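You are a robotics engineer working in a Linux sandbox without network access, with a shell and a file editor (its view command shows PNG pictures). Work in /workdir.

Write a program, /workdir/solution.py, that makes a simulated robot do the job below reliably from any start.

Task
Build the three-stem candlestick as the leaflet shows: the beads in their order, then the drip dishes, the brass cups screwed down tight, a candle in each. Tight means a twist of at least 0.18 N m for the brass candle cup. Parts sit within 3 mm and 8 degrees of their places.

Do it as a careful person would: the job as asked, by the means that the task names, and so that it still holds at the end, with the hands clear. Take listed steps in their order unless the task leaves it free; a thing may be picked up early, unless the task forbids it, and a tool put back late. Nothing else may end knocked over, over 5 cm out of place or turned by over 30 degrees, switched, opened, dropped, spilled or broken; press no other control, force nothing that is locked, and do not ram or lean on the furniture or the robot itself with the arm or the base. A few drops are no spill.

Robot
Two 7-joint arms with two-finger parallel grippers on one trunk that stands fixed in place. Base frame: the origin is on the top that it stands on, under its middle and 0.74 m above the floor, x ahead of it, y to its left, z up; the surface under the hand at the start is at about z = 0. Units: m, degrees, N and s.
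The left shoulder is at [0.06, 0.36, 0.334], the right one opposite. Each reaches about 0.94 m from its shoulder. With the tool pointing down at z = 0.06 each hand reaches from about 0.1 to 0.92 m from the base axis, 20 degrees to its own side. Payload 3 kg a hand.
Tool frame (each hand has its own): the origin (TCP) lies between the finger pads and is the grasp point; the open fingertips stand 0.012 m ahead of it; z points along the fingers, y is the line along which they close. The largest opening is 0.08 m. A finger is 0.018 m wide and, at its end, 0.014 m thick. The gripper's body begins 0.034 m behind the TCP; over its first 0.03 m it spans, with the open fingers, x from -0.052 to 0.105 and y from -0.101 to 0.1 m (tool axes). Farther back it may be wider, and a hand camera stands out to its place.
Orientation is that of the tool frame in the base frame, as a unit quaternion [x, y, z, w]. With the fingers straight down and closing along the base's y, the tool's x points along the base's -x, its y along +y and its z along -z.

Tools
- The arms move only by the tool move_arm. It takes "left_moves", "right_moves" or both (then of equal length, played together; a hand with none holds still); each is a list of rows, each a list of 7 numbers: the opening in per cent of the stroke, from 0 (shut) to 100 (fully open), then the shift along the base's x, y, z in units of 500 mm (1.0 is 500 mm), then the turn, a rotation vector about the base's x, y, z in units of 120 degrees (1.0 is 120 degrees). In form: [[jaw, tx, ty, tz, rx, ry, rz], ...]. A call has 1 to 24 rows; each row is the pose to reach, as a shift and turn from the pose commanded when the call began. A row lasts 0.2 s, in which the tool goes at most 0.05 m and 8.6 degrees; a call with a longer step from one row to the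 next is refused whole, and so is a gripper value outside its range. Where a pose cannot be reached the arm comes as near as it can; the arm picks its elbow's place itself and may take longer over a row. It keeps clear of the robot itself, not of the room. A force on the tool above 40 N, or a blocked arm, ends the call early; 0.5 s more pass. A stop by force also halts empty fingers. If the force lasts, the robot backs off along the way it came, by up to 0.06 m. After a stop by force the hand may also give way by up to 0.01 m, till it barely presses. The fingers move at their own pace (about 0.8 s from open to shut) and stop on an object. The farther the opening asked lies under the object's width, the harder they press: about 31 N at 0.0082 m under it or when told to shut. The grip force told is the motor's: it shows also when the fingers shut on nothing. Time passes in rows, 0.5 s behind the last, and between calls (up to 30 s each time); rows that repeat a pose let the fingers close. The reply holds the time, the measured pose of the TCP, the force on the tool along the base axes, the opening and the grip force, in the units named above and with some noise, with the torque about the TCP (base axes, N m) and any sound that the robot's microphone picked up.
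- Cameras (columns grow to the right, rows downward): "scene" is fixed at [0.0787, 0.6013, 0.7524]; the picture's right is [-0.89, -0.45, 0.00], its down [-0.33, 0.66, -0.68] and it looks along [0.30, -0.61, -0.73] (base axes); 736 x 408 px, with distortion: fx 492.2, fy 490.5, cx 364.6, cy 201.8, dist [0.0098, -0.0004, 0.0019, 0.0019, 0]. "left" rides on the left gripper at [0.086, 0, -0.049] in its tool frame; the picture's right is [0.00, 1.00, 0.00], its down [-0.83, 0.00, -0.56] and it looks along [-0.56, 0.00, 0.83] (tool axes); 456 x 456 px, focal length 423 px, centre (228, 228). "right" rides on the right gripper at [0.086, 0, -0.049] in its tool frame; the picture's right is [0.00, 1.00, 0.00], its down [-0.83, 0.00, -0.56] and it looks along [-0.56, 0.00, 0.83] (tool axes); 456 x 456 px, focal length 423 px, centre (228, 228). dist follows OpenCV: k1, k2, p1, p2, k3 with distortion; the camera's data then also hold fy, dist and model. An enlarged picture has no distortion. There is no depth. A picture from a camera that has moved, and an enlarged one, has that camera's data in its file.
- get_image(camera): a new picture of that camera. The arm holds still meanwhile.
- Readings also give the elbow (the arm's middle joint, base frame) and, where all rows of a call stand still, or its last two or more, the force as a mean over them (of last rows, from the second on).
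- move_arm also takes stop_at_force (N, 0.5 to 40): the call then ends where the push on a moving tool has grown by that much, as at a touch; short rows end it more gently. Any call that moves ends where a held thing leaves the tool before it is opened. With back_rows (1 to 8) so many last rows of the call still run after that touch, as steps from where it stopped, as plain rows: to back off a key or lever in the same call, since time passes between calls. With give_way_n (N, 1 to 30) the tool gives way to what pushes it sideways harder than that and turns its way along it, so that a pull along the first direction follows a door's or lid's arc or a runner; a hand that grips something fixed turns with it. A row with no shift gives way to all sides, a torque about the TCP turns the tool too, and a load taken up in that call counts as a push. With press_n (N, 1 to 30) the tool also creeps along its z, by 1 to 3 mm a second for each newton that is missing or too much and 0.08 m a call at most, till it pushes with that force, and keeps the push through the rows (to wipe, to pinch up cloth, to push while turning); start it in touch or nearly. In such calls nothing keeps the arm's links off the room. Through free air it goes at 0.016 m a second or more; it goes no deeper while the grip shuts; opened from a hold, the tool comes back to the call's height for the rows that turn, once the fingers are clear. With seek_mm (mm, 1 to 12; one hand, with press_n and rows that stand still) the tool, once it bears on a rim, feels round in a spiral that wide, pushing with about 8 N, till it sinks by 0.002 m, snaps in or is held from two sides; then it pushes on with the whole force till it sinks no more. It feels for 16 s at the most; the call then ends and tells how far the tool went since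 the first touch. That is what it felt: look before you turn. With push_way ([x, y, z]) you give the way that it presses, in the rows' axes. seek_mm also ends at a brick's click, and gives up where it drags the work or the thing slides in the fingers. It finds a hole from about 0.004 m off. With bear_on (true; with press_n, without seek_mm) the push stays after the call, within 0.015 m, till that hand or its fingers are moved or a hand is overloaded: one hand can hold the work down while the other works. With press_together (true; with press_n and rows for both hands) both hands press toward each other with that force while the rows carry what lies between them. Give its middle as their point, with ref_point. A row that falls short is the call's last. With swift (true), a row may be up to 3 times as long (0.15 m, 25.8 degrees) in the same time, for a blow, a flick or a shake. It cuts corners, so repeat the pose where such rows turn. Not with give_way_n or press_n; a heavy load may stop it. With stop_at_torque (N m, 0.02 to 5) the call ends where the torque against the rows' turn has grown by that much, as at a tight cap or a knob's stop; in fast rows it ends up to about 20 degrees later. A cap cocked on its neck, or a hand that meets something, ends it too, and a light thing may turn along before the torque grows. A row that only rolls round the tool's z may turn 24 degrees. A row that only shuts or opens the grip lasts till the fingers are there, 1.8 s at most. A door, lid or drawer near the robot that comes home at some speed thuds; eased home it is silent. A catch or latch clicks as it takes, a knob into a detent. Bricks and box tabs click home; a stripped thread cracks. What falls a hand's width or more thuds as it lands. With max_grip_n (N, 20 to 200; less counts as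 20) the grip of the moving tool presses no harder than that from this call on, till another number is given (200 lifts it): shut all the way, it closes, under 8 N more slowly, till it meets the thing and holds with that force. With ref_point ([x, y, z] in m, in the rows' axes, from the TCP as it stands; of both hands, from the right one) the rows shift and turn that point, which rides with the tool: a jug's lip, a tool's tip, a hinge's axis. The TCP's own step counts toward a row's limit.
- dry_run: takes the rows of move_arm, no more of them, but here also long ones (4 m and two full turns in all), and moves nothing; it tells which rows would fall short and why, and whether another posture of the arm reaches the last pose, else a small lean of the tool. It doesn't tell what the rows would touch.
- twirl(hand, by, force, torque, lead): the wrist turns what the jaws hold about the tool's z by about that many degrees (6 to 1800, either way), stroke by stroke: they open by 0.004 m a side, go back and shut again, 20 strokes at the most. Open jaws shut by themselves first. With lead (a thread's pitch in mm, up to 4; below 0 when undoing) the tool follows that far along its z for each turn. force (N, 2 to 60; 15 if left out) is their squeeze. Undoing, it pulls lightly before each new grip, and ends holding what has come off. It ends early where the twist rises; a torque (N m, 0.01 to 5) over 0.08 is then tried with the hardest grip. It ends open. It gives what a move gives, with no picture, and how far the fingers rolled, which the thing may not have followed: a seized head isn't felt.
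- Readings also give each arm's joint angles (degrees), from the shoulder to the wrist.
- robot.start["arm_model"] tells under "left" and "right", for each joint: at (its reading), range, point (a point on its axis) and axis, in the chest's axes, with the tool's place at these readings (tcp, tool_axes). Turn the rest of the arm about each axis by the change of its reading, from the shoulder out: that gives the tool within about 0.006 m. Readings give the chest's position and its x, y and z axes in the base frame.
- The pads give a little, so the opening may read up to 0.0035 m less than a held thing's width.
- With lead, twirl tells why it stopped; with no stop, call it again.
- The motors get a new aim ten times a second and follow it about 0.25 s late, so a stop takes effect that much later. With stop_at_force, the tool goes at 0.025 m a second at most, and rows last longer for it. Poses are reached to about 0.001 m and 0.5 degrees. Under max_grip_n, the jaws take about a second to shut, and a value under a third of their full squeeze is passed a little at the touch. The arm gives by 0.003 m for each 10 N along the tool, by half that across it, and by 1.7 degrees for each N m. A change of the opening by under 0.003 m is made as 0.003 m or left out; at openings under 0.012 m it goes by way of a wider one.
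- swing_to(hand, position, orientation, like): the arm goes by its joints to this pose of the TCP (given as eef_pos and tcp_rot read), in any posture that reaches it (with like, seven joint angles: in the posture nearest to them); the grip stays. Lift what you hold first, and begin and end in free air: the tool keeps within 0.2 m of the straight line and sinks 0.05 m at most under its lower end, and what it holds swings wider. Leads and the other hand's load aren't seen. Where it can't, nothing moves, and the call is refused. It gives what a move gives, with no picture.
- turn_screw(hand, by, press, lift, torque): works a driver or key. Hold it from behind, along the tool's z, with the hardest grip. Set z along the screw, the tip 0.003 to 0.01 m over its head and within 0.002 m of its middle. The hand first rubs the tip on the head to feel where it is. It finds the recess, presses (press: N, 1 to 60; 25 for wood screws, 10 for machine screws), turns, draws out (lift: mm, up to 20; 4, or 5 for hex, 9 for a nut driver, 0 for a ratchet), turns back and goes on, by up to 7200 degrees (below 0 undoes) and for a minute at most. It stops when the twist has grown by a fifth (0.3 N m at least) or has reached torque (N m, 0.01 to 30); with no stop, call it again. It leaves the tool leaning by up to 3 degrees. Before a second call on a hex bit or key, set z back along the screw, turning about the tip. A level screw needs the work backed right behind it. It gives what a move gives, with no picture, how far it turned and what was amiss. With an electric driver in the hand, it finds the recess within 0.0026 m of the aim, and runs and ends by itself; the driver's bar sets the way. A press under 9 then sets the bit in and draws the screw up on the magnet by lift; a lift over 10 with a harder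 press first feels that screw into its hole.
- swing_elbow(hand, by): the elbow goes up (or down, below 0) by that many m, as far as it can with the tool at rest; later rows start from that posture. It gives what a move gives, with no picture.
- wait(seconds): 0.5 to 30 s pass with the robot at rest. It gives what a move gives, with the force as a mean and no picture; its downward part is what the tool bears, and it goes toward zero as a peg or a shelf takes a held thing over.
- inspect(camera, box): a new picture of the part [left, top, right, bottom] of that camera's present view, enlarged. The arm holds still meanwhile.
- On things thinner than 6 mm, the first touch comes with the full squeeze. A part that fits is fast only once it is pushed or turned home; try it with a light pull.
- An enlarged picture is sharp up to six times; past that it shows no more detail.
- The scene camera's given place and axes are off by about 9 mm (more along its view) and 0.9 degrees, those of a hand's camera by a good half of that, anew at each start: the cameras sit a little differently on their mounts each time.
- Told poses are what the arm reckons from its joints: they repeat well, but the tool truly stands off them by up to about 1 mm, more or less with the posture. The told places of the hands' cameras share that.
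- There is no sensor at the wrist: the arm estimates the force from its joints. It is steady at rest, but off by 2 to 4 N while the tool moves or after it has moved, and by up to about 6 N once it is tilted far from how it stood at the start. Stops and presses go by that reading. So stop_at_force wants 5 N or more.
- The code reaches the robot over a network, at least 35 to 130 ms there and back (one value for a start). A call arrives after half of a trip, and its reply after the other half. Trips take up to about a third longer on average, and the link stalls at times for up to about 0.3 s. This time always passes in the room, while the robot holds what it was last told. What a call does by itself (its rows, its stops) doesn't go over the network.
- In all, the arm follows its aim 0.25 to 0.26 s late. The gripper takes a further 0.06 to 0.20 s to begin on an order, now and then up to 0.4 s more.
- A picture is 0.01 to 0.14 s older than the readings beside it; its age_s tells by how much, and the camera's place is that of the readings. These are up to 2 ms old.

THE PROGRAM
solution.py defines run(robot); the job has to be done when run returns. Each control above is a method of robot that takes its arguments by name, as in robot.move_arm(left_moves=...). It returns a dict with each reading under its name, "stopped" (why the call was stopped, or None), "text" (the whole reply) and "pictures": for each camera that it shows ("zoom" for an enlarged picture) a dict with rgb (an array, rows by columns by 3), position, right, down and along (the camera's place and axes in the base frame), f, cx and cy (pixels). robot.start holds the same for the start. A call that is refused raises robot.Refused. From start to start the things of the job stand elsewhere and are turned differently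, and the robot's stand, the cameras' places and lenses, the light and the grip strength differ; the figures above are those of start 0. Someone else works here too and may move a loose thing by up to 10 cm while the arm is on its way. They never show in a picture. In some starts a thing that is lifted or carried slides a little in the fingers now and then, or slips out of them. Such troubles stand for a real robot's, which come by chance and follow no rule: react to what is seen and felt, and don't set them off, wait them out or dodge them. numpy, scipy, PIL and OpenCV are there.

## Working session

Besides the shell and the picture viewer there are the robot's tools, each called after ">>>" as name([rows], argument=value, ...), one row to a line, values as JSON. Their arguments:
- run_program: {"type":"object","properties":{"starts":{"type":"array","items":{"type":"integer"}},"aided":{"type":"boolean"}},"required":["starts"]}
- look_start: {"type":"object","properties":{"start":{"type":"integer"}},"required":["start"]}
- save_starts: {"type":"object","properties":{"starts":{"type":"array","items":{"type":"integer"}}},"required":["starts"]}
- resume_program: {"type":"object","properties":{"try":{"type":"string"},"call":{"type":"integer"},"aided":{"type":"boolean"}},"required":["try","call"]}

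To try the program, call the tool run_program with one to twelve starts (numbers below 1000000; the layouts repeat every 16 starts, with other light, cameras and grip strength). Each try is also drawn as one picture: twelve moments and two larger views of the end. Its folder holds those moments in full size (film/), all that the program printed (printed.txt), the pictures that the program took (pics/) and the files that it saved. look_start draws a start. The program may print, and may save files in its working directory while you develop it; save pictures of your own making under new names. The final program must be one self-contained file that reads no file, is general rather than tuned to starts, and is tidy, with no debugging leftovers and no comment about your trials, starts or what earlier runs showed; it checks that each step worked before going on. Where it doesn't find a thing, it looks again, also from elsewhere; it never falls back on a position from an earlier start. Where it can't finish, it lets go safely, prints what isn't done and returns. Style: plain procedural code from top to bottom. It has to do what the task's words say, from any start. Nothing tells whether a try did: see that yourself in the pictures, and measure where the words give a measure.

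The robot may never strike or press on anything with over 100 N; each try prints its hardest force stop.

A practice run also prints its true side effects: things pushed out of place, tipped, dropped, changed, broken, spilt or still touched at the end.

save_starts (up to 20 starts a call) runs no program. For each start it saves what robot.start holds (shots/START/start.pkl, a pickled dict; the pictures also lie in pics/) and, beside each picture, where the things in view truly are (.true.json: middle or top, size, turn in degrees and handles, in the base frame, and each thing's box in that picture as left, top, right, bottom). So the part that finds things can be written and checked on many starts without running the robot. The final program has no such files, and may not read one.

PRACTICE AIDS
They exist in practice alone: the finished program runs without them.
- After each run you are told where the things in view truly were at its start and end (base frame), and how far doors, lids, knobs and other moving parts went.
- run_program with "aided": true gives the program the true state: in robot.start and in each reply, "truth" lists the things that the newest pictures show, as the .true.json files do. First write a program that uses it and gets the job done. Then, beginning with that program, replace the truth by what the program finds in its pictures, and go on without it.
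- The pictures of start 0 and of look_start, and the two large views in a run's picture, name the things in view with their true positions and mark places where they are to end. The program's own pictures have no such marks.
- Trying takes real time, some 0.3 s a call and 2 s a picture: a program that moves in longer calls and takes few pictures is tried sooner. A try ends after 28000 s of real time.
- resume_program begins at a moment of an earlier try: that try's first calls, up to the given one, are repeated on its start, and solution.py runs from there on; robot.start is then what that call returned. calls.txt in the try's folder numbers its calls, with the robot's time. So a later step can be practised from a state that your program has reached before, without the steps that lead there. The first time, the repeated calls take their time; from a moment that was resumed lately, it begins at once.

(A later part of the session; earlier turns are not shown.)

>>> run_program(starts=[116,117,118,119,120,121,122,123,124,125,126,127])

```text
start 116: the program ran to its end; ended at 1502 s after 927 calls; force stops 0; side effects: none; picture: runs/066_start116/film.png
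truly, at the start (base frame, m): green barrel bead middle [0.49, 0.263, 0.029], turned 140.0 degrees; blue round bead middle [0.411, -0.227, 0.028], turned -78.0 degrees; drip dish middle [0.225, -0.019, 0.02], turned 131.0 degrees; purple spindle bead middle [0.466, 0.001, 0.028], turned 169.0 degrees; yellow drum bead middle [0.348, -0.338, 0.027], turned -5.0 degrees; orange disc bead middle [0.375, 0.22, 0.023], turned -90.0 degrees; drip dish middle [0.226, -0.102, 0.02], turned 76.0 degrees; green barrel bead middle [0.462, 0.072, 0.029], turned -5.0 degrees; blue round bead middle [0.467, -0.125, 0.028], turned -16.0 degrees; drip dish middle [0.193, -0.251, 0.011], turned -69.0 degrees; red candle middle [0.28, -0.225, 0.053], turned -90.0 degrees; red candle middle [0.28, -0.275, 0.053], turned -90.0 degrees; red candle middle [0.28, -0.325, 0.053], turned -90.0 degrees; brass candle cup middle [0.228, 0.062, 0.026], turned -5.0 degrees; brass candle cup middle [0.221, 0.15, 0.026], turned -3.0 degrees; brass candle cup middle [0.188, 0.255, 0.014], turned 104.0 degrees
truly, at the end (base frame, m): green barrel bead middle [0.385, 0.039, 0.059], turned 94.0 degrees; blue round bead middle [0.385, 0.04, 0.092], turned -78.0 degrees; drip dish middle [0.385, 0.04, 0.116], turned -99.0 degrees; purple spindle bead middle [0.384, -0.051, 0.058], turned 168.0 degrees; yellow drum bead middle [0.385, -0.051, 0.089], turned 66.0 degrees; orange disc bead middle [0.385, -0.051, 0.115], turned 70.0 degrees; drip dish middle [0.384, -0.141, 0.116], turned 56.0 degrees; green barrel bead middle [0.385, -0.14, 0.059], turned -9.0 degrees; blue round bead middle [0.385, -0.14, 0.092], turned 44.0 degrees; drip dish middle [0.384, -0.051, 0.134], turned -53.0 degrees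; red candle middle [0.385, -0.14, 0.169], turned -140.0 degrees; red candle middle [0.384, 0.04, 0.169], turned 20.0 degrees; red candle middle [0.385, -0.051, 0.187], turned -171.0 degrees; brass candle cup middle [0.385, -0.14, 0.131], turned 75.0 degrees; brass candle cup middle [0.384, 0.04, 0.131], turned 32.0 degrees; brass candle cup middle [0.385, -0.05, 0.149], turned -107.0 degrees

start 117: the program ran to its end; ended at 1668 s after 1026 calls; force stops 0; side effects: none; picture: runs/066_start117/film.png
truly, at the start (base frame, m): green barrel bead middle [0.45, 0.22, 0.029], turned -90.0 degrees; blue round bead middle [0.414, -0.227, 0.028], turned 9.0 degrees; drip dish middle [0.207, 0.137, 0.016], turned -64.0 degrees; purple spindle bead middle [0.348, 0.138, 0.028], turned 23.0 degrees; yellow drum bead middle [0.534, -0.366, 0.015], turned -86.0 degrees; orange disc bead middle [0.375, 0.22, 0.023], turned -90.0 degrees; drip dish middle [0.188, -0.218, 0.008], turned 129.0 degrees; green barrel bead middle [0.481, -0.134, 0.029], turned 65.0 degrees; blue round bead middle [0.487, 0.13, 0.028], turned -123.0 degrees; drip dish middle [0.268, -0.035, 0.02], turned -111.0 degrees; red candle middle [0.28, -0.225, 0.053], turned -90.0 degrees; red candle middle [0.28, -0.275, 0.053], turned -90.0 degrees; red candle middle [0.28, -0.325, 0.053], turned -90.0 degrees; brass candle cup middle [0.176, 0.066, 0.017], turned 169.0 degrees; brass candle cup middle [0.188, 0.34, 0.014], turned -68.0 degrees; brass candle cup middle [0.232, 0.222, 0.026], turned 82.0 degrees
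truly, at the end (base frame, m): green barrel bead middle [0.385, 0.039, 0.059], turned -130.0 degrees; blue round bead middle [0.385, -0.14, 0.092], turned -22.0 degrees; drip dish middle [0.385, -0.05, 0.134], turned 21.0 degrees; purple spindle bead middle [0.385, -0.05, 0.058], turned 10.0 degrees; yellow drum bead middle [0.385, -0.05, 0.089], turned 34.0 degrees; orange disc bead middle [0.385, -0.05, 0.115], turned -139.0 degrees; drip dish middle [0.386, 0.04, 0.116], turned 113.0 degrees; green barrel bead middle [0.385, -0.14, 0.059], turned -115.0 degrees; blue round bead middle [0.385, 0.039, 0.092], turned -143.0 degrees; drip dish middle [0.385, -0.14, 0.116], turned 119.0 degrees; red candle middle [0.385, -0.14, 0.169], turned -150.0 degrees; red candle middle [0.385, 0.04, 0.169], turned 10.0 degrees; red candle middle [0.385, -0.05, 0.187], turned -160.0 degrees; brass candle cup middle [0.385, -0.14, 0.131], turned 92.0 degrees; brass candle cup middle [0.385, -0.05, 0.149], turned 69.0 degrees; brass candle cup middle [0.385, 0.04, 0.131], turned 95.0 degrees
cup for stem 2: stopped while lifting a part: stopped in row 4 (right hand): the held thing left the tool; the commanded pose is now the measured one

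start 118: the program ran to its end; ended at 1668 s after 1006 calls; force stops 0; side effects: none; picture: runs/066_start118/film.png
truly, at the start (base frame, m): green barrel bead middle [0.479, 0.252, 0.029], turned 103.0 degrees; blue round bead middle [0.399, -0.221, 0.028], turned 125.0 degrees; drip dish middle [0.206, 0.013, 0.016], turned -42.0 degrees; purple spindle bead middle [0.375, 0.14, 0.028], turned -90.0 degrees; yellow drum bead middle [0.416, -0.316, 0.027], turned -171.0 degrees; orange disc bead middle [0.402, 0.216, 0.023], turned -66.0 degrees; drip dish middle [0.246, -0.102, 0.02], turned 38.0 degrees; green barrel bead middle [0.476, -0.147, 0.029], turned -93.0 degrees; blue round bead middle [0.476, 0.139, 0.028], turned -126.0 degrees; drip dish middle [0.181, -0.216, 0.008], turned 84.0 degrees; red candle middle [0.28, -0.225, 0.053], turned -90.0 degrees; red candle middle [0.28, -0.275, 0.053], turned -90.0 degrees; red candle middle [0.28, -0.325, 0.053], turned -90.0 degrees; brass candle cup middle [0.232, 0.114, 0.026], turned 144.0 degrees; brass candle cup middle [0.319, 0.182, 0.026], turned -157.0 degrees; brass candle cup middle [0.234, 0.246, 0.026], turned 4.0 degrees
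truly, at the end (base frame, m): green barrel bead middle [0.384, 0.039, 0.059], turned 94.0 degrees; blue round bead middle [0.385, -0.141, 0.092], turned 125.0 degrees; drip dish middle [0.384, -0.05, 0.134], turned 23.0 degrees; purple spindle bead middle [0.384, -0.05, 0.058], turned -160.0 degrees; yellow drum bead middle [0.385, -0.05, 0.089], turned 120.0 degrees; orange disc bead middle [0.384, -0.05, 0.115], turned -65.0 degrees; drip dish middle [0.385, -0.14, 0.116], turned 48.0 degrees; green barrel bead middle [0.385, -0.14, 0.059], turned -176.0 degrees; blue round bead middle [0.384, 0.04, 0.092], turned -124.0 degrees; drip dish middle [0.384, 0.04, 0.116], turned -76.0 degrees; red candle middle [0.385, -0.14, 0.169], turned -110.0 degrees; red candle middle [0.384, 0.04, 0.169], turned -130.0 degrees; red candle middle [0.385, -0.05, 0.187], turned -170.0 degrees; brass candle cup middle [0.384, 0.04, 0.131], turned 59.0 degrees; brass candle cup middle [0.385, -0.14, 0.131], turned -49.0 degrees; brass candle cup middle [0.385, -0.05, 0.149], turned -134.0 degrees
green for stem 1: the left arm was stopped on its way: stopped in row 6 (left hand): the held thing left the tool; the commanded pose is now the measured one

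start 119: the program ran to its end; ended at 2001 s after 1228 calls; force stops 0; side effects: none; picture: runs/066_start119/film.png
truly, at the start (base frame, m): green barrel bead middle [0.431, 0.295, 0.029], turned -178.0 degrees; blue round bead middle [0.391, -0.202, 0.028], turned 101.0 degrees; drip dish middle [0.167, 0.031, 0.02], turned 55.0 degrees; purple spindle bead middle [0.46, 0.158, 0.019], turned 20.0 degrees; yellow drum bead middle [0.33, -0.288, 0.027], turned -94.0 degrees; orange disc bead middle [0.316, 0.225, 0.023], turned -19.0 degrees; drip dish middle [0.136, 0.15, 0.008], turned 1.0 degrees; green barrel bead middle [0.438, 0.015, 0.029], turned -61.0 degrees; blue round bead middle [0.44, 0.084, 0.028], turned 36.0 degrees; drip dish middle [0.153, -0.111, 0.015], turned -68.0 degrees; red candle middle [0.23, -0.175, 0.053], turned -90.0 degrees; red candle middle [0.23, -0.225, 0.053], turned -90.0 degrees; red candle middle [0.23, -0.275, 0.053], turned -90.0 degrees; brass candle cup middle [0.242, -0.008, 0.026], turned 8.0 degrees; brass candle cup middle [0.095, 0.201, 0.014], turned 10.0 degrees; brass candle cup middle [0.243, 0.279, 0.026], turned -15.0 degrees
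truly, at the end (base frame, m): green barrel bead middle [0.334, 0.089, 0.059], turned 138.0 degrees; blue round bead middle [0.335, -0.09, 0.092], turned 161.0 degrees; drip dish middle [0.335, -0.089, 0.116], turned 35.0 degrees; purple spindle bead middle [0.335, 0.0, 0.058], turned 162.0 degrees; orange disc bead middle [0.335, -0.001, 0.115], turned -99.0 degrees; drip dish middle [0.335, 0.09, 0.116], turned -69.0 degrees; green barrel bead middle [0.335, -0.09, 0.059], turned -140.0 degrees; blue round bead middle [0.334, 0.091, 0.092], turned -174.0 degrees; drip dish middle [0.335, 0.0, 0.134], turned -54.0 degrees; red candle middle [0.335, -0.09, 0.169], turned -11.0 degrees; red candle middle [0.333, 0.09, 0.169], turned 10.0 degrees; red candle middle [0.334, 0.0, 0.187], turned 160.0 degrees; brass candle cup middle [0.334, 0.0, 0.149], turned -107.0 degrees; brass candle cup middle [0.335, -0.09, 0.131], turned 24.0 degrees; brass candle cup middle [0.334, 0.09, 0.131], turned -155.0 degrees
cup for stem 1: the cup part is not where it was
cup for stem 3: the right arm was stopped on its way: stopped in row 1 (right hand): the held thing left the tool; the commanded pose is now the measured one
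candle for stem 1: the left arm was stopped on its way: stopped in row 7 (left hand): the held thing left the tool; the commanded pose is now the measured one

start 120: the program ran to its end; ended at 1777 s after 1070 calls; force stops 0; side effects: none; picture: runs/066_start120/film.png
truly, at the start (base frame, m): green barrel bead middle [0.452, 0.087, 0.029], turned -143.0 degrees; blue round bead middle [0.442, -0.355, 0.028], turned -86.0 degrees; drip dish middle [0.193, -0.306, 0.011], turned -180.0 degrees; purple spindle bead middle [0.49, -0.151, 0.028], turned -69.0 degrees; yellow drum bead middle [0.361, -0.398, 0.027], turned 47.0 degrees; orange disc bead middle [0.375, 0.12, 0.023], turned -90.0 degrees; drip dish middle [0.242, -0.149, 0.02], turned 140.0 degrees; green barrel bead middle [0.522, -0.23, 0.019], turned -87.0 degrees; blue round bead middle [0.48, -0.043, 0.028], turned -72.0 degrees; drip dish middle [0.27, -0.24, 0.02], turned -90.0 degrees; red candle middle [0.28, -0.325, 0.053], turned -90.0 degrees; red candle middle [0.28, -0.375, 0.053], turned -90.0 degrees; red candle middle [0.28, -0.425, 0.053], turned -90.0 degrees; brass candle cup middle [0.224, 0.01, 0.026], turned -93.0 degrees; brass candle cup middle [0.231, 0.095, 0.026], turned -118.0 degrees; brass candle cup middle [0.335, 0.219, 0.014], turned 140.0 degrees
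truly, at the end (base frame, m): green barrel bead middle [0.385, -0.24, 0.059], turned 76.0 degrees; blue round bead middle [0.385, -0.239, 0.092], turned -86.0 degrees; drip dish middle [0.386, -0.15, 0.134], turned 66.0 degrees; purple spindle bead middle [0.385, -0.15, 0.058], turned -100.0 degrees; yellow drum bead middle [0.385, -0.149, 0.089], turned 77.0 degrees; orange disc bead middle [0.385, -0.149, 0.115], turned 122.0 degrees; drip dish middle [0.384, -0.06, 0.116], turned 130.0 degrees; green barrel bead middle [0.385, -0.06, 0.059], turned 71.0 degrees; blue round bead middle [0.385, -0.06, 0.092], turned -9.0 degrees; drip dish middle [0.385, -0.24, 0.116], turned -42.0 degrees; red candle middle [0.385, -0.239, 0.169], turned -60.0 degrees; red candle middle [0.385, -0.06, 0.169], turned 171.0 degrees; red candle middle [0.385, -0.15, 0.187], turned -20.0 degrees; brass candle cup middle [0.385, -0.24, 0.131], turned -88.0 degrees; brass candle cup middle [0.385, -0.06, 0.131], turned -35.0 degrees; brass candle cup middle [0.385, -0.15, 0.149], turned 40.0 degrees

start 121: the program ran to its end; ended at 2230 s after 1363 calls; force stops 0; side effects: none; picture: runs/066_start121/film.png
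truly, at the start (base frame, m): green barrel bead middle [0.56, 0.254, 0.017], turned 179.0 degrees; blue round bead middle [0.359, -0.261, 0.028], turned -163.0 degrees; drip dish middle [0.217, -0.179, 0.02], turned -76.0 degrees; purple spindle bead middle [0.375, 0.14, 0.028], turned -90.0 degrees; yellow drum bead middle [0.487, -0.295, 0.027], turned -114.0 degrees; orange disc bead middle [0.375, 0.22, 0.023], turned -90.0 degrees; drip dish middle [0.175, 0.125, 0.008], turned 11.0 degrees; green barrel bead middle [0.475, -0.079, 0.029], turned -76.0 degrees; blue round bead middle [0.482, 0.084, 0.028], turned -154.0 degrees; drip dish middle [0.279, -0.073, 0.02], turned -103.0 degrees; red candle middle [0.28, -0.225, 0.053], turned -90.0 degrees; red candle middle [0.28, -0.275, 0.053], turned -90.0 degrees; red candle middle [0.28, -0.325, 0.053], turned -90.0 degrees; brass candle cup middle [0.27, 0.062, 0.026], turned -63.0 degrees; brass candle cup middle [0.326, 0.295, 0.014], turned -37.0 degrees; brass candle cup middle [0.311, 0.228, 0.026], turned 3.0 degrees
truly, at the end (base frame, m): green barrel bead middle [0.384, 0.04, 0.059], turned 138.0 degrees; blue round bead middle [0.384, -0.14, 0.092], turned -43.0 degrees; drip dish middle [0.383, -0.051, 0.134], turned -35.0 degrees; purple spindle bead middle [0.384, -0.05, 0.058], turned -60.0 degrees; yellow drum bead middle [0.384, -0.051, 0.089], turned -57.0 degrees; orange disc bead middle [0.383, -0.05, 0.115], turned -76.0 degrees; drip dish middle [0.383, 0.04, 0.116], turned -58.0 degrees; green barrel bead middle [0.385, -0.14, 0.059], turned -125.0 degrees; blue round bead middle [0.383, 0.04, 0.092], turned 176.0 degrees; drip dish middle [0.384, -0.14, 0.116], turned -112.0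 degrees; red candle middle [0.384, -0.14, 0.169], turned -50.0 degrees; red candle middle [0.383, 0.04, 0.169], turned -50.0 degrees; red candle middle [0.384, -0.05, 0.187], turned -160.0 degrees; brass candle cup middle [0.384, -0.14, 0.131], turned -177.0 degrees; brass candle cup middle [0.384, -0.05, 0.149], turned -45.0 degrees; brass candle cup middle [0.383, 0.04, 0.131], turned 49.0 degrees
yellow for stem 2: stopped while lifting a part: stopped in row 4 (left hand): the held thing left the tool; the commanded pose is now the measured one
yellow for stem 2: the yellow part is not where it was
dish for stem 3: the dish part did not go onto its stem
cup for stem 1: the left arm was stopped on its way: stopped in row 4 (left hand): the held thing left the tool; the commanded pose is now the measured one
cup for stem 2: stopped while lifting a part: stopped in row 4 (right hand): the held thing left the tool; the commanded pose is now the measured one
cup for stem 2: the right arm was stopped on its way: stopped in row 5 (right hand): the held thing left the tool; the commanded pose is now the measured one

start 122: the program ran to its end; ended at 1833 s after 1068 calls; force stops 0; side effects: none; picture: runs/066_start122/film.png
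truly, at the start (base frame, m): green barrel bead middle [0.477, 0.234, 0.029], turned 75.0 degrees; blue round bead middle [0.52, -0.112, 0.02], turned 96.0 degrees; drip dish middle [0.247, 0.091, 0.02], turned -45.0 degrees; purple spindle bead middle [0.481, 0.017, 0.028], turned -55.0 degrees; yellow drum bead middle [0.475, -0.329, 0.027], turned 147.0 degrees; orange disc bead middle [0.38, 0.265, 0.023], turned 76.0 degrees; drip dish middle [0.228, -0.035, 0.02], turned 0.0 degrees; green barrel bead middle [0.472, -0.264, 0.029], turned -113.0 degrees; blue round bead middle [0.487, 0.144, 0.028], turned -62.0 degrees; drip dish middle [0.259, -0.164, 0.02], turned 31.0 degrees; red candle middle [0.28, -0.225, 0.053], turned -90.0 degrees; red candle middle [0.28, -0.275, 0.053], turned -90.0 degrees; red candle middle [0.28, -0.325, 0.053], turned -90.0 degrees; brass candle cup middle [0.313, -0.096, 0.026], turned 173.0 degrees; brass candle cup middle [0.237, 0.166, 0.026], turned -27.0 degrees; brass candle cup middle [0.146, 0.251, 0.014], turned -3.0 degrees
truly, at the end (base frame, m): green barrel bead middle [0.388, 0.038, 0.059], turned 63.0 degrees; blue round bead middle [0.388, 0.038, 0.092], turned 150.0 degrees; drip dish middle [0.389, 0.038, 0.116], turned -77.0 degrees; purple spindle bead middle [0.387, -0.052, 0.058], turned -66.0 degrees; yellow drum bead middle [0.387, -0.052, 0.089], turned -174.0 degrees; orange disc bead middle [0.387, -0.051, 0.115], turned 143.0 degrees; drip dish middle [0.387, -0.052, 0.134], turned -32.0 degrees; green barrel bead middle [0.385, -0.142, 0.059], turned 165.0 degrees; blue round bead middle [0.384, -0.141, 0.092], turned -133.0 degrees; drip dish middle [0.383, -0.142, 0.116], turned 150.0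 degrees; red candle middle [0.384, -0.141, 0.169], turned -90.0 degrees; red candle middle [0.389, 0.038, 0.169], turned -130.0 degrees; red candle middle [0.387, -0.052, 0.187], turned -160.0 degrees; brass candle cup middle [0.389, 0.038, 0.131], turned 83.0 degrees; brass candle cup middle [0.384, -0.142, 0.131], turned -86.0 degrees; brass candle cup middle [0.386, -0.052, 0.149], turned -12.0 degrees

start 123: the program ran to its end; ended at 1758 s after 1023 calls; force stops 0; side effects: none; picture: runs/066_start123/film.png
truly, at the start (base frame, m): green barrel bead middle [0.447, 0.251, 0.029], turned 31.0 degrees; blue round bead middle [0.469, -0.101, 0.028], turned -121.0 degrees; drip dish middle [0.209, 0.04, 0.017], turned 40.0 degrees; purple spindle bead middle [0.486, 0.075, 0.028], turned -176.0 degrees; yellow drum bead middle [0.32, -0.368, 0.027], turned 178.0 degrees; orange disc bead middle [0.354, 0.221, 0.023], turned -168.0 degrees; drip dish middle [0.232, -0.095, 0.02], turned -12.0 degrees; green barrel bead middle [0.417, -0.268, 0.029], turned 49.0 degrees; blue round bead middle [0.397, 0.149, 0.028], turned 117.0 degrees; drip dish middle [0.184, -0.26, 0.008], turned 91.0 degrees; red candle middle [0.28, -0.225, 0.053], turned -90.0 degrees; red candle middle [0.28, -0.275, 0.053], turned -90.0 degrees; red candle middle [0.28, -0.325, 0.053], turned -90.0 degrees; brass candle cup middle [0.291, 0.13, 0.026], turned 137.0 degrees; brass candle cup middle [0.259, 0.184, 0.026], turned 169.0 degrees; brass candle cup middle [0.162, 0.274, 0.014], turned -17.0 degrees
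truly, at the end (base frame, m): green barrel bead middle [0.383, 0.04, 0.059], turned 21.0 degrees; blue round bead middle [0.385, -0.14, 0.092], turned 179.0 degrees; drip dish middle [0.384, 0.04, 0.116], turned 64.0 degrees; purple spindle bead middle [0.384, -0.051, 0.058], turned 74.0 degrees; yellow drum bead middle [0.384, -0.05, 0.089], turned 68.0 degrees; orange disc bead middle [0.384, -0.051, 0.115], turned -78.0 degrees; drip dish middle [0.385, -0.14, 0.116], turned 89.0 degrees; green barrel bead middle [0.384, -0.14, 0.059], turned 39.0 degrees; blue round bead middle [0.384, 0.04, 0.092], turned 118.0 degrees; drip dish middle [0.384, -0.051, 0.134], turned -132.0 degrees; red candle middle [0.384, -0.14, 0.169], turned -81.0 degrees; red candle middle [0.384, 0.04, 0.169], turned -120.0 degrees; red candle middle [0.384, -0.05, 0.187], turned -159.0 degrees; brass candle cup middle [0.384, 0.04, 0.131], turned 61.0 degrees; brass candle cup middle [0.384, -0.14, 0.131], turned -160.0 degrees; brass candle cup middle [0.384, -0.05, 0.149], turned 60.0 degrees

start 124: the program ran to its end; ended at 1690 s after 1005 calls; force stops 0; side effects: none; picture: runs/066_start124/film.png
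truly, at the start (base frame, m): green barrel bead middle [0.442, 0.259, 0.029], turned -62.0 degrees; blue round bead middle [0.48, -0.108, 0.028], turned -116.0 degrees; drip dish middle [0.262, -0.144, 0.02], turned -155.0 degrees; purple spindle bead middle [0.375, 0.14, 0.028], turned -90.0 degrees; yellow drum bead middle [0.347, -0.321, 0.027], turned -9.0 degrees; orange disc bead middle [0.354, 0.207, 0.023], turned -96.0 degrees; drip dish middle [0.223, -0.047, 0.02], turned -172.0 degrees; green barrel bead middle [0.466, 0.03, 0.029], turned -3.0 degrees; blue round bead middle [0.487, 0.135, 0.028], turned -62.0 degrees; drip dish middle [0.197, -0.254, 0.013], turned 76.0 degrees; red candle middle [0.28, -0.225, 0.053], turned -90.0 degrees; red candle middle [0.28, -0.275, 0.053], turned -90.0 degrees; red candle middle [0.28, -0.325, 0.053], turned -90.0 degrees; brass candle cup middle [0.244, 0.079, 0.026], turned -111.0 degrees; brass candle cup middle [0.188, 0.162, 0.014], turned 174.0 degrees; brass candle cup middle [0.321, 0.266, 0.026], turned -60.0 degrees
truly, at the end (base frame, m): green barrel bead middle [0.385, 0.04, 0.059], turned -82.0 degrees; blue round bead middle [0.385, -0.14, 0.092], turned 54.0 degrees; drip dish middle [0.385, -0.141, 0.116], turned -156.0 degrees; purple spindle bead middle [0.385, -0.05, 0.058], turned -70.0 degrees; yellow drum bead middle [0.385, -0.051, 0.089], turned 121.0 degrees; orange disc bead middle [0.384, -0.05, 0.115], turned -56.0 degrees; drip dish middle [0.385, 0.04, 0.116], turned -22.0 degrees; green barrel bead middle [0.384, -0.14, 0.059], turned 106.0 degrees; blue round bead middle [0.385, 0.039, 0.092], turned -101.0 degrees; drip dish middle [0.385, -0.05, 0.134], turned 109.0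 degrees; red candle middle [0.385, 0.039, 0.169], turned 120.0 degrees; red candle middle [0.385, -0.14, 0.169], turned -20.0 degrees; red candle middle [0.384, -0.05, 0.187], turned -160.0 degrees; brass candle cup middle [0.385, -0.05, 0.149], turned -93.0 degrees; brass candle cup middle [0.384, -0.14, 0.131], turned -157.0 degrees; brass candle cup middle [0.385, 0.04, 0.131], turned -62.0 degrees
dish for stem 3: the dish part is not where it was

start 125: the program ran to its end; ended at 1906 s after 1112 calls; force stops 0; side effects: none; picture: runs/066_start125/film.png
truly, at the start (base frame, m): green barrel bead middle [0.4, 0.27, 0.029], turned -90.0 degrees; blue round bead middle [0.296, -0.183, 0.028], turned 147.0 degrees; drip dish middle [0.22, 0.09, 0.02], turned -90.0 degrees; purple spindle bead middle [0.325, 0.19, 0.028], turned -90.0 degrees; yellow drum bead middle [0.475, -0.278, 0.015], turned -91.0 degrees; orange disc bead middle [0.325, 0.27, 0.023], turned -90.0 degrees; drip dish middle [0.158, 0.006, 0.017], turned 106.0 degrees; green barrel bead middle [0.417, -0.045, 0.029], turned 64.0 degrees; blue round bead middle [0.421, 0.092, 0.028], turned -64.0 degrees; drip dish middle [0.131, -0.147, 0.008], turned 140.0 degrees; red candle middle [0.23, -0.175, 0.053], turned -90.0 degrees; red candle middle [0.23, -0.225, 0.053], turned -90.0 degrees; red candle middle [0.23, -0.275, 0.053], turned -90.0 degrees; brass candle cup middle [0.087, 0.114, 0.014], turned 3.0 degrees; brass candle cup middle [0.044, 0.248, 0.014], turned 168.0 degrees; brass candle cup middle [0.271, 0.267, 0.026], turned -160.0 degrees
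truly, at the end (base frame, m): green barrel bead middle [0.336, 0.089, 0.059], turned -120.0 degrees; blue round bead middle [0.334, -0.092, 0.092], turned -124.0 degrees; drip dish middle [0.336, 0.088, 0.116], turned -140.0 degrees; purple spindle bead middle [0.334, -0.002, 0.058], turned 159.0 degrees; yellow drum bead middle [0.335, -0.002, 0.089], turned -82.0 degrees; orange disc bead middle [0.334, -0.001, 0.115], turned 149.0 degrees; drip dish middle [0.335, -0.001, 0.134], turned 68.0 degrees; green barrel bead middle [0.334, -0.092, 0.059], turned 13.0 degrees; blue round bead middle [0.336, 0.088, 0.092], turned -175.0 degrees; drip dish middle [0.333, -0.092, 0.116], turned 149.0 degrees; red candle middle [0.334, -0.092, 0.169], turned -60.0 degrees; red candle middle [0.336, 0.089, 0.169], turned 100.0 degrees; red candle middle [0.335, -0.002, 0.187], turned 161.0 degrees; brass candle cup middle [0.333, -0.092, 0.131], turned 88.0 degrees; brass candle cup middle [0.334, -0.002, 0.149], turned -125.0 degrees; brass candle cup middle [0.336, 0.088, 0.131], turned 17.0 degrees

start 126: the program ran to its end; ended at 1759 s after 1027 calls; force stops 0; side effects: none; picture: runs/066_start126/film.png
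truly, at the start (base frame, m): green barrel bead middle [0.556, 0.228, 0.017], turned -51.0 degrees; blue round bead middle [0.362, -0.173, 0.028], turned -179.0 degrees; drip dish middle [0.245, 0.075, 0.02], turned -162.0 degrees; purple spindle bead middle [0.481, 0.006, 0.028], turned 162.0 degrees; yellow drum bead middle [0.523, -0.357, 0.015], turned 87.0 degrees; orange disc bead middle [0.351, 0.259, 0.023], turned 28.0 degrees; drip dish middle [0.289, -0.038, 0.02], turned -126.0 degrees; green barrel bead middle [0.474, -0.147, 0.029], turned 75.0 degrees; blue round bead middle [0.449, 0.168, 0.028], turned -179.0 degrees; drip dish middle [0.204, -0.12, 0.015], turned -165.0 degrees; red candle middle [0.28, -0.175, 0.053], turned -90.0 degrees; red candle middle [0.28, -0.225, 0.053], turned -90.0 degrees; red candle middle [0.28, -0.275, 0.053], turned -90.0 degrees; brass candle cup middle [0.3, 0.153, 0.026], turned 4.0 degrees; brass candle cup middle [0.229, 0.2, 0.026], turned 11.0 degrees; brass candle cup middle [0.239, 0.313, 0.026], turned -84.0 degrees
truly, at the end (base frame, m): green barrel bead middle [0.384, 0.088, 0.059], turned 150.0 degrees; blue round bead middle [0.385, -0.092, 0.092], turned -158.0 degrees; drip dish middle [0.384, 0.088, 0.116], turned 118.0 degrees; purple spindle bead middle [0.385, -0.002, 0.058], turned 23.0 degrees; yellow drum bead middle [0.385, -0.002, 0.089], turned 66.0 degrees; orange disc bead middle [0.385, -0.001, 0.115], turned 109.0 degrees; drip dish middle [0.386, -0.091, 0.116], turned -16.0 degrees; green barrel bead middle [0.385, -0.092, 0.059], turned -35.0 degrees; blue round bead middle [0.384, 0.089, 0.092], turned -179.0 degrees; drip dish middle [0.385, -0.001, 0.134], turned 132.0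 degrees; red candle middle [0.385, -0.092, 0.169], turned -100.0 degrees; red candle middle [0.383, 0.088, 0.169], turned -160.0 degrees; red candle middle [0.384, -0.002, 0.187], turned -119.0 degrees; brass candle cup middle [0.384, 0.088, 0.131], turned -159.0 degrees; brass candle cup middle [0.385, -0.092, 0.131], turned -164.0 degrees; brass candle cup middle [0.384, -0.002, 0.149], turned -92.0 degrees

start 127: the program ran to its end; ended at 1711 s after 1008 calls; force stops 0; side effects: none; picture: runs/066_start127/film.png
truly, at the start (base frame, m): green barrel bead middle [0.449, 0.369, 0.029], turned 109.0 degrees; blue round bead middle [0.463, -0.083, 0.028], turned -85.0 degrees; drip dish middle [0.234, 0.202, 0.02], turned 110.0 degrees; purple spindle bead middle [0.354, 0.239, 0.028], turned 168.0 degrees; yellow drum bead middle [0.363, -0.25, 0.027], turned 174.0 degrees; orange disc bead middle [0.375, 0.32, 0.023], turned -90.0 degrees; drip dish middle [0.243, 0.059, 0.02], turned 42.0 degrees; green barrel bead middle [0.491, 0.034, 0.029], turned -71.0 degrees; blue round bead middle [0.441, 0.217, 0.028], turned -160.0 degrees; drip dish middle [0.188, -0.129, 0.008], turned -132.0 degrees; red candle middle [0.28, -0.125, 0.053], turned -90.0 degrees; red candle middle [0.28, -0.175, 0.053], turned -90.0 degrees; red candle middle [0.28, -0.225, 0.053], turned -90.0 degrees; brass candle cup middle [0.269, -0.021, 0.026], turned -148.0 degrees; brass candle cup middle [0.25, 0.277, 0.026], turned -155.0 degrees; brass candle cup middle [0.258, 0.36, 0.026], turned -168.0 degrees
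truly, at the end (base frame, m): green barrel bead middle [0.385, 0.14, 0.059], turned 72.0 degrees; blue round bead middle [0.383, -0.04, 0.092], turned -86.0 degrees; drip dish middle [0.386, 0.14, 0.116], turned 89.0 degrees; purple spindle bead middle [0.383, 0.051, 0.058], turned -113.0 degrees; yellow drum bead middle [0.383, 0.05, 0.089], turned -158.0 degrees; orange disc bead middle [0.383, 0.051, 0.115], turned -20.0 degrees; drip dish middle [0.383, -0.039, 0.116], turned 51.0 degrees; green barrel bead middle [0.383, -0.039, 0.059], turned 59.0 degrees; blue round bead middle [0.385, 0.14, 0.092], turned -107.0 degrees; drip dish middle [0.383, 0.05, 0.134], turned 97.0 degrees; red candle middle [0.383, -0.04, 0.169], turned -111.0 degrees; red candle middle [0.385, 0.141, 0.169], turned -150.0 degrees; red candle middle [0.384, 0.051, 0.187], turned -110.0 degrees; brass candle cup middle [0.383, -0.039, 0.131], turned -96.0 degrees; brass candle cup middle [0.385, 0.14, 0.131], turned 60.0 degrees; brass candle cup middle [0.384, 0.051, 0.149], turned -115.0 degrees
blue for stem 3: the blue part is not where it was
```

View /workdir/runs/066_start119/film.png

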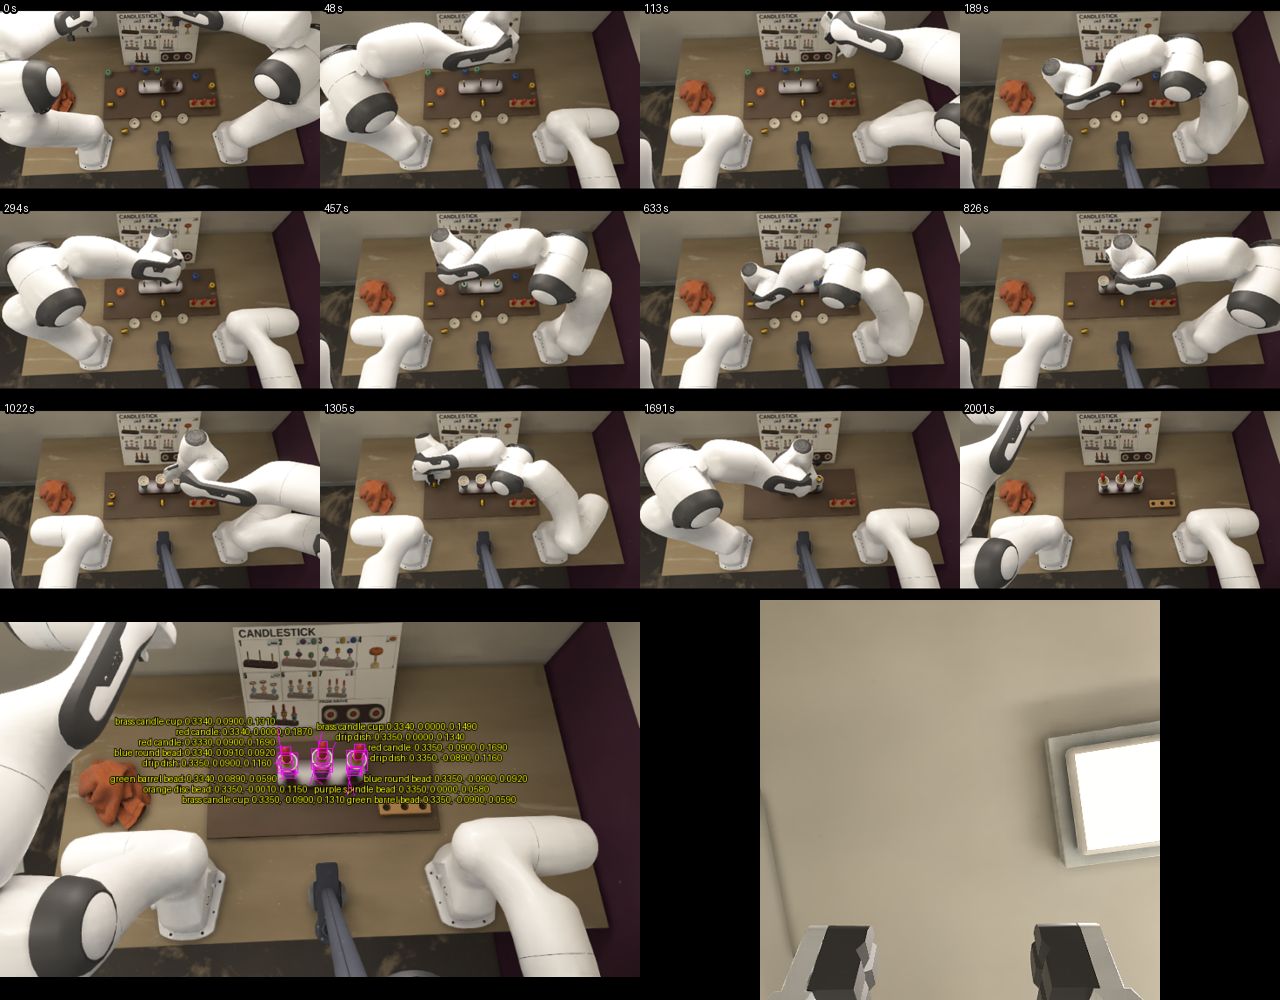

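View /workdir/runs/066_start121/film.png

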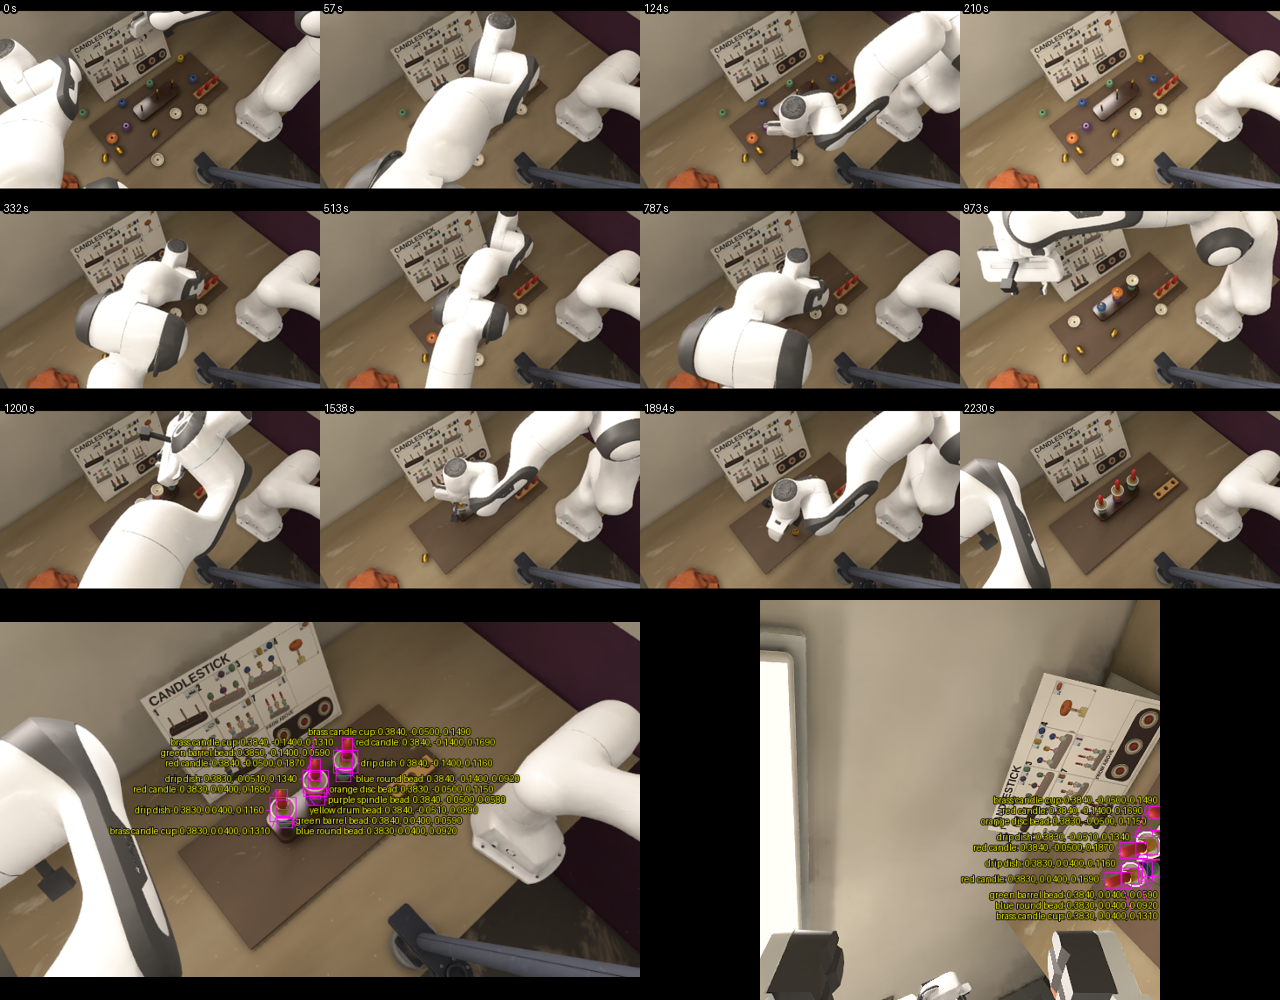

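```bash
cd /workdir; ls runs/066_start119; grep -n twirl runs/066_start119/calls.txt | cut -c1-250; for r in runs/066_start*; do echo $r $(grep -c twirl $r/calls.txt) $(grep -c "not done" $r/printed.txt); done
```

```text
calls.txt
film
film.png
pics
printed.txt
solution.py
795:795 1167.7 s twirl
796:796 1205.9 s twirl
942:942 1478.3 s twirl
943:943 1518.0 s twirl
1021:1021 1690.5 s twirl
1022:1022 1751.1 s twirl
runs/066_start116 6 0
runs/066_start117 6 0
runs/066_start118 6 0
runs/066_start119 6 0
runs/066_start120 6 0
runs/066_start121 6 0
runs/066_start122 6 0
runs/066_start123 6 0
runs/066_start124 6 0
runs/066_start125 6 0
runs/066_start126 6 0
runs/066_start127 6 0
```

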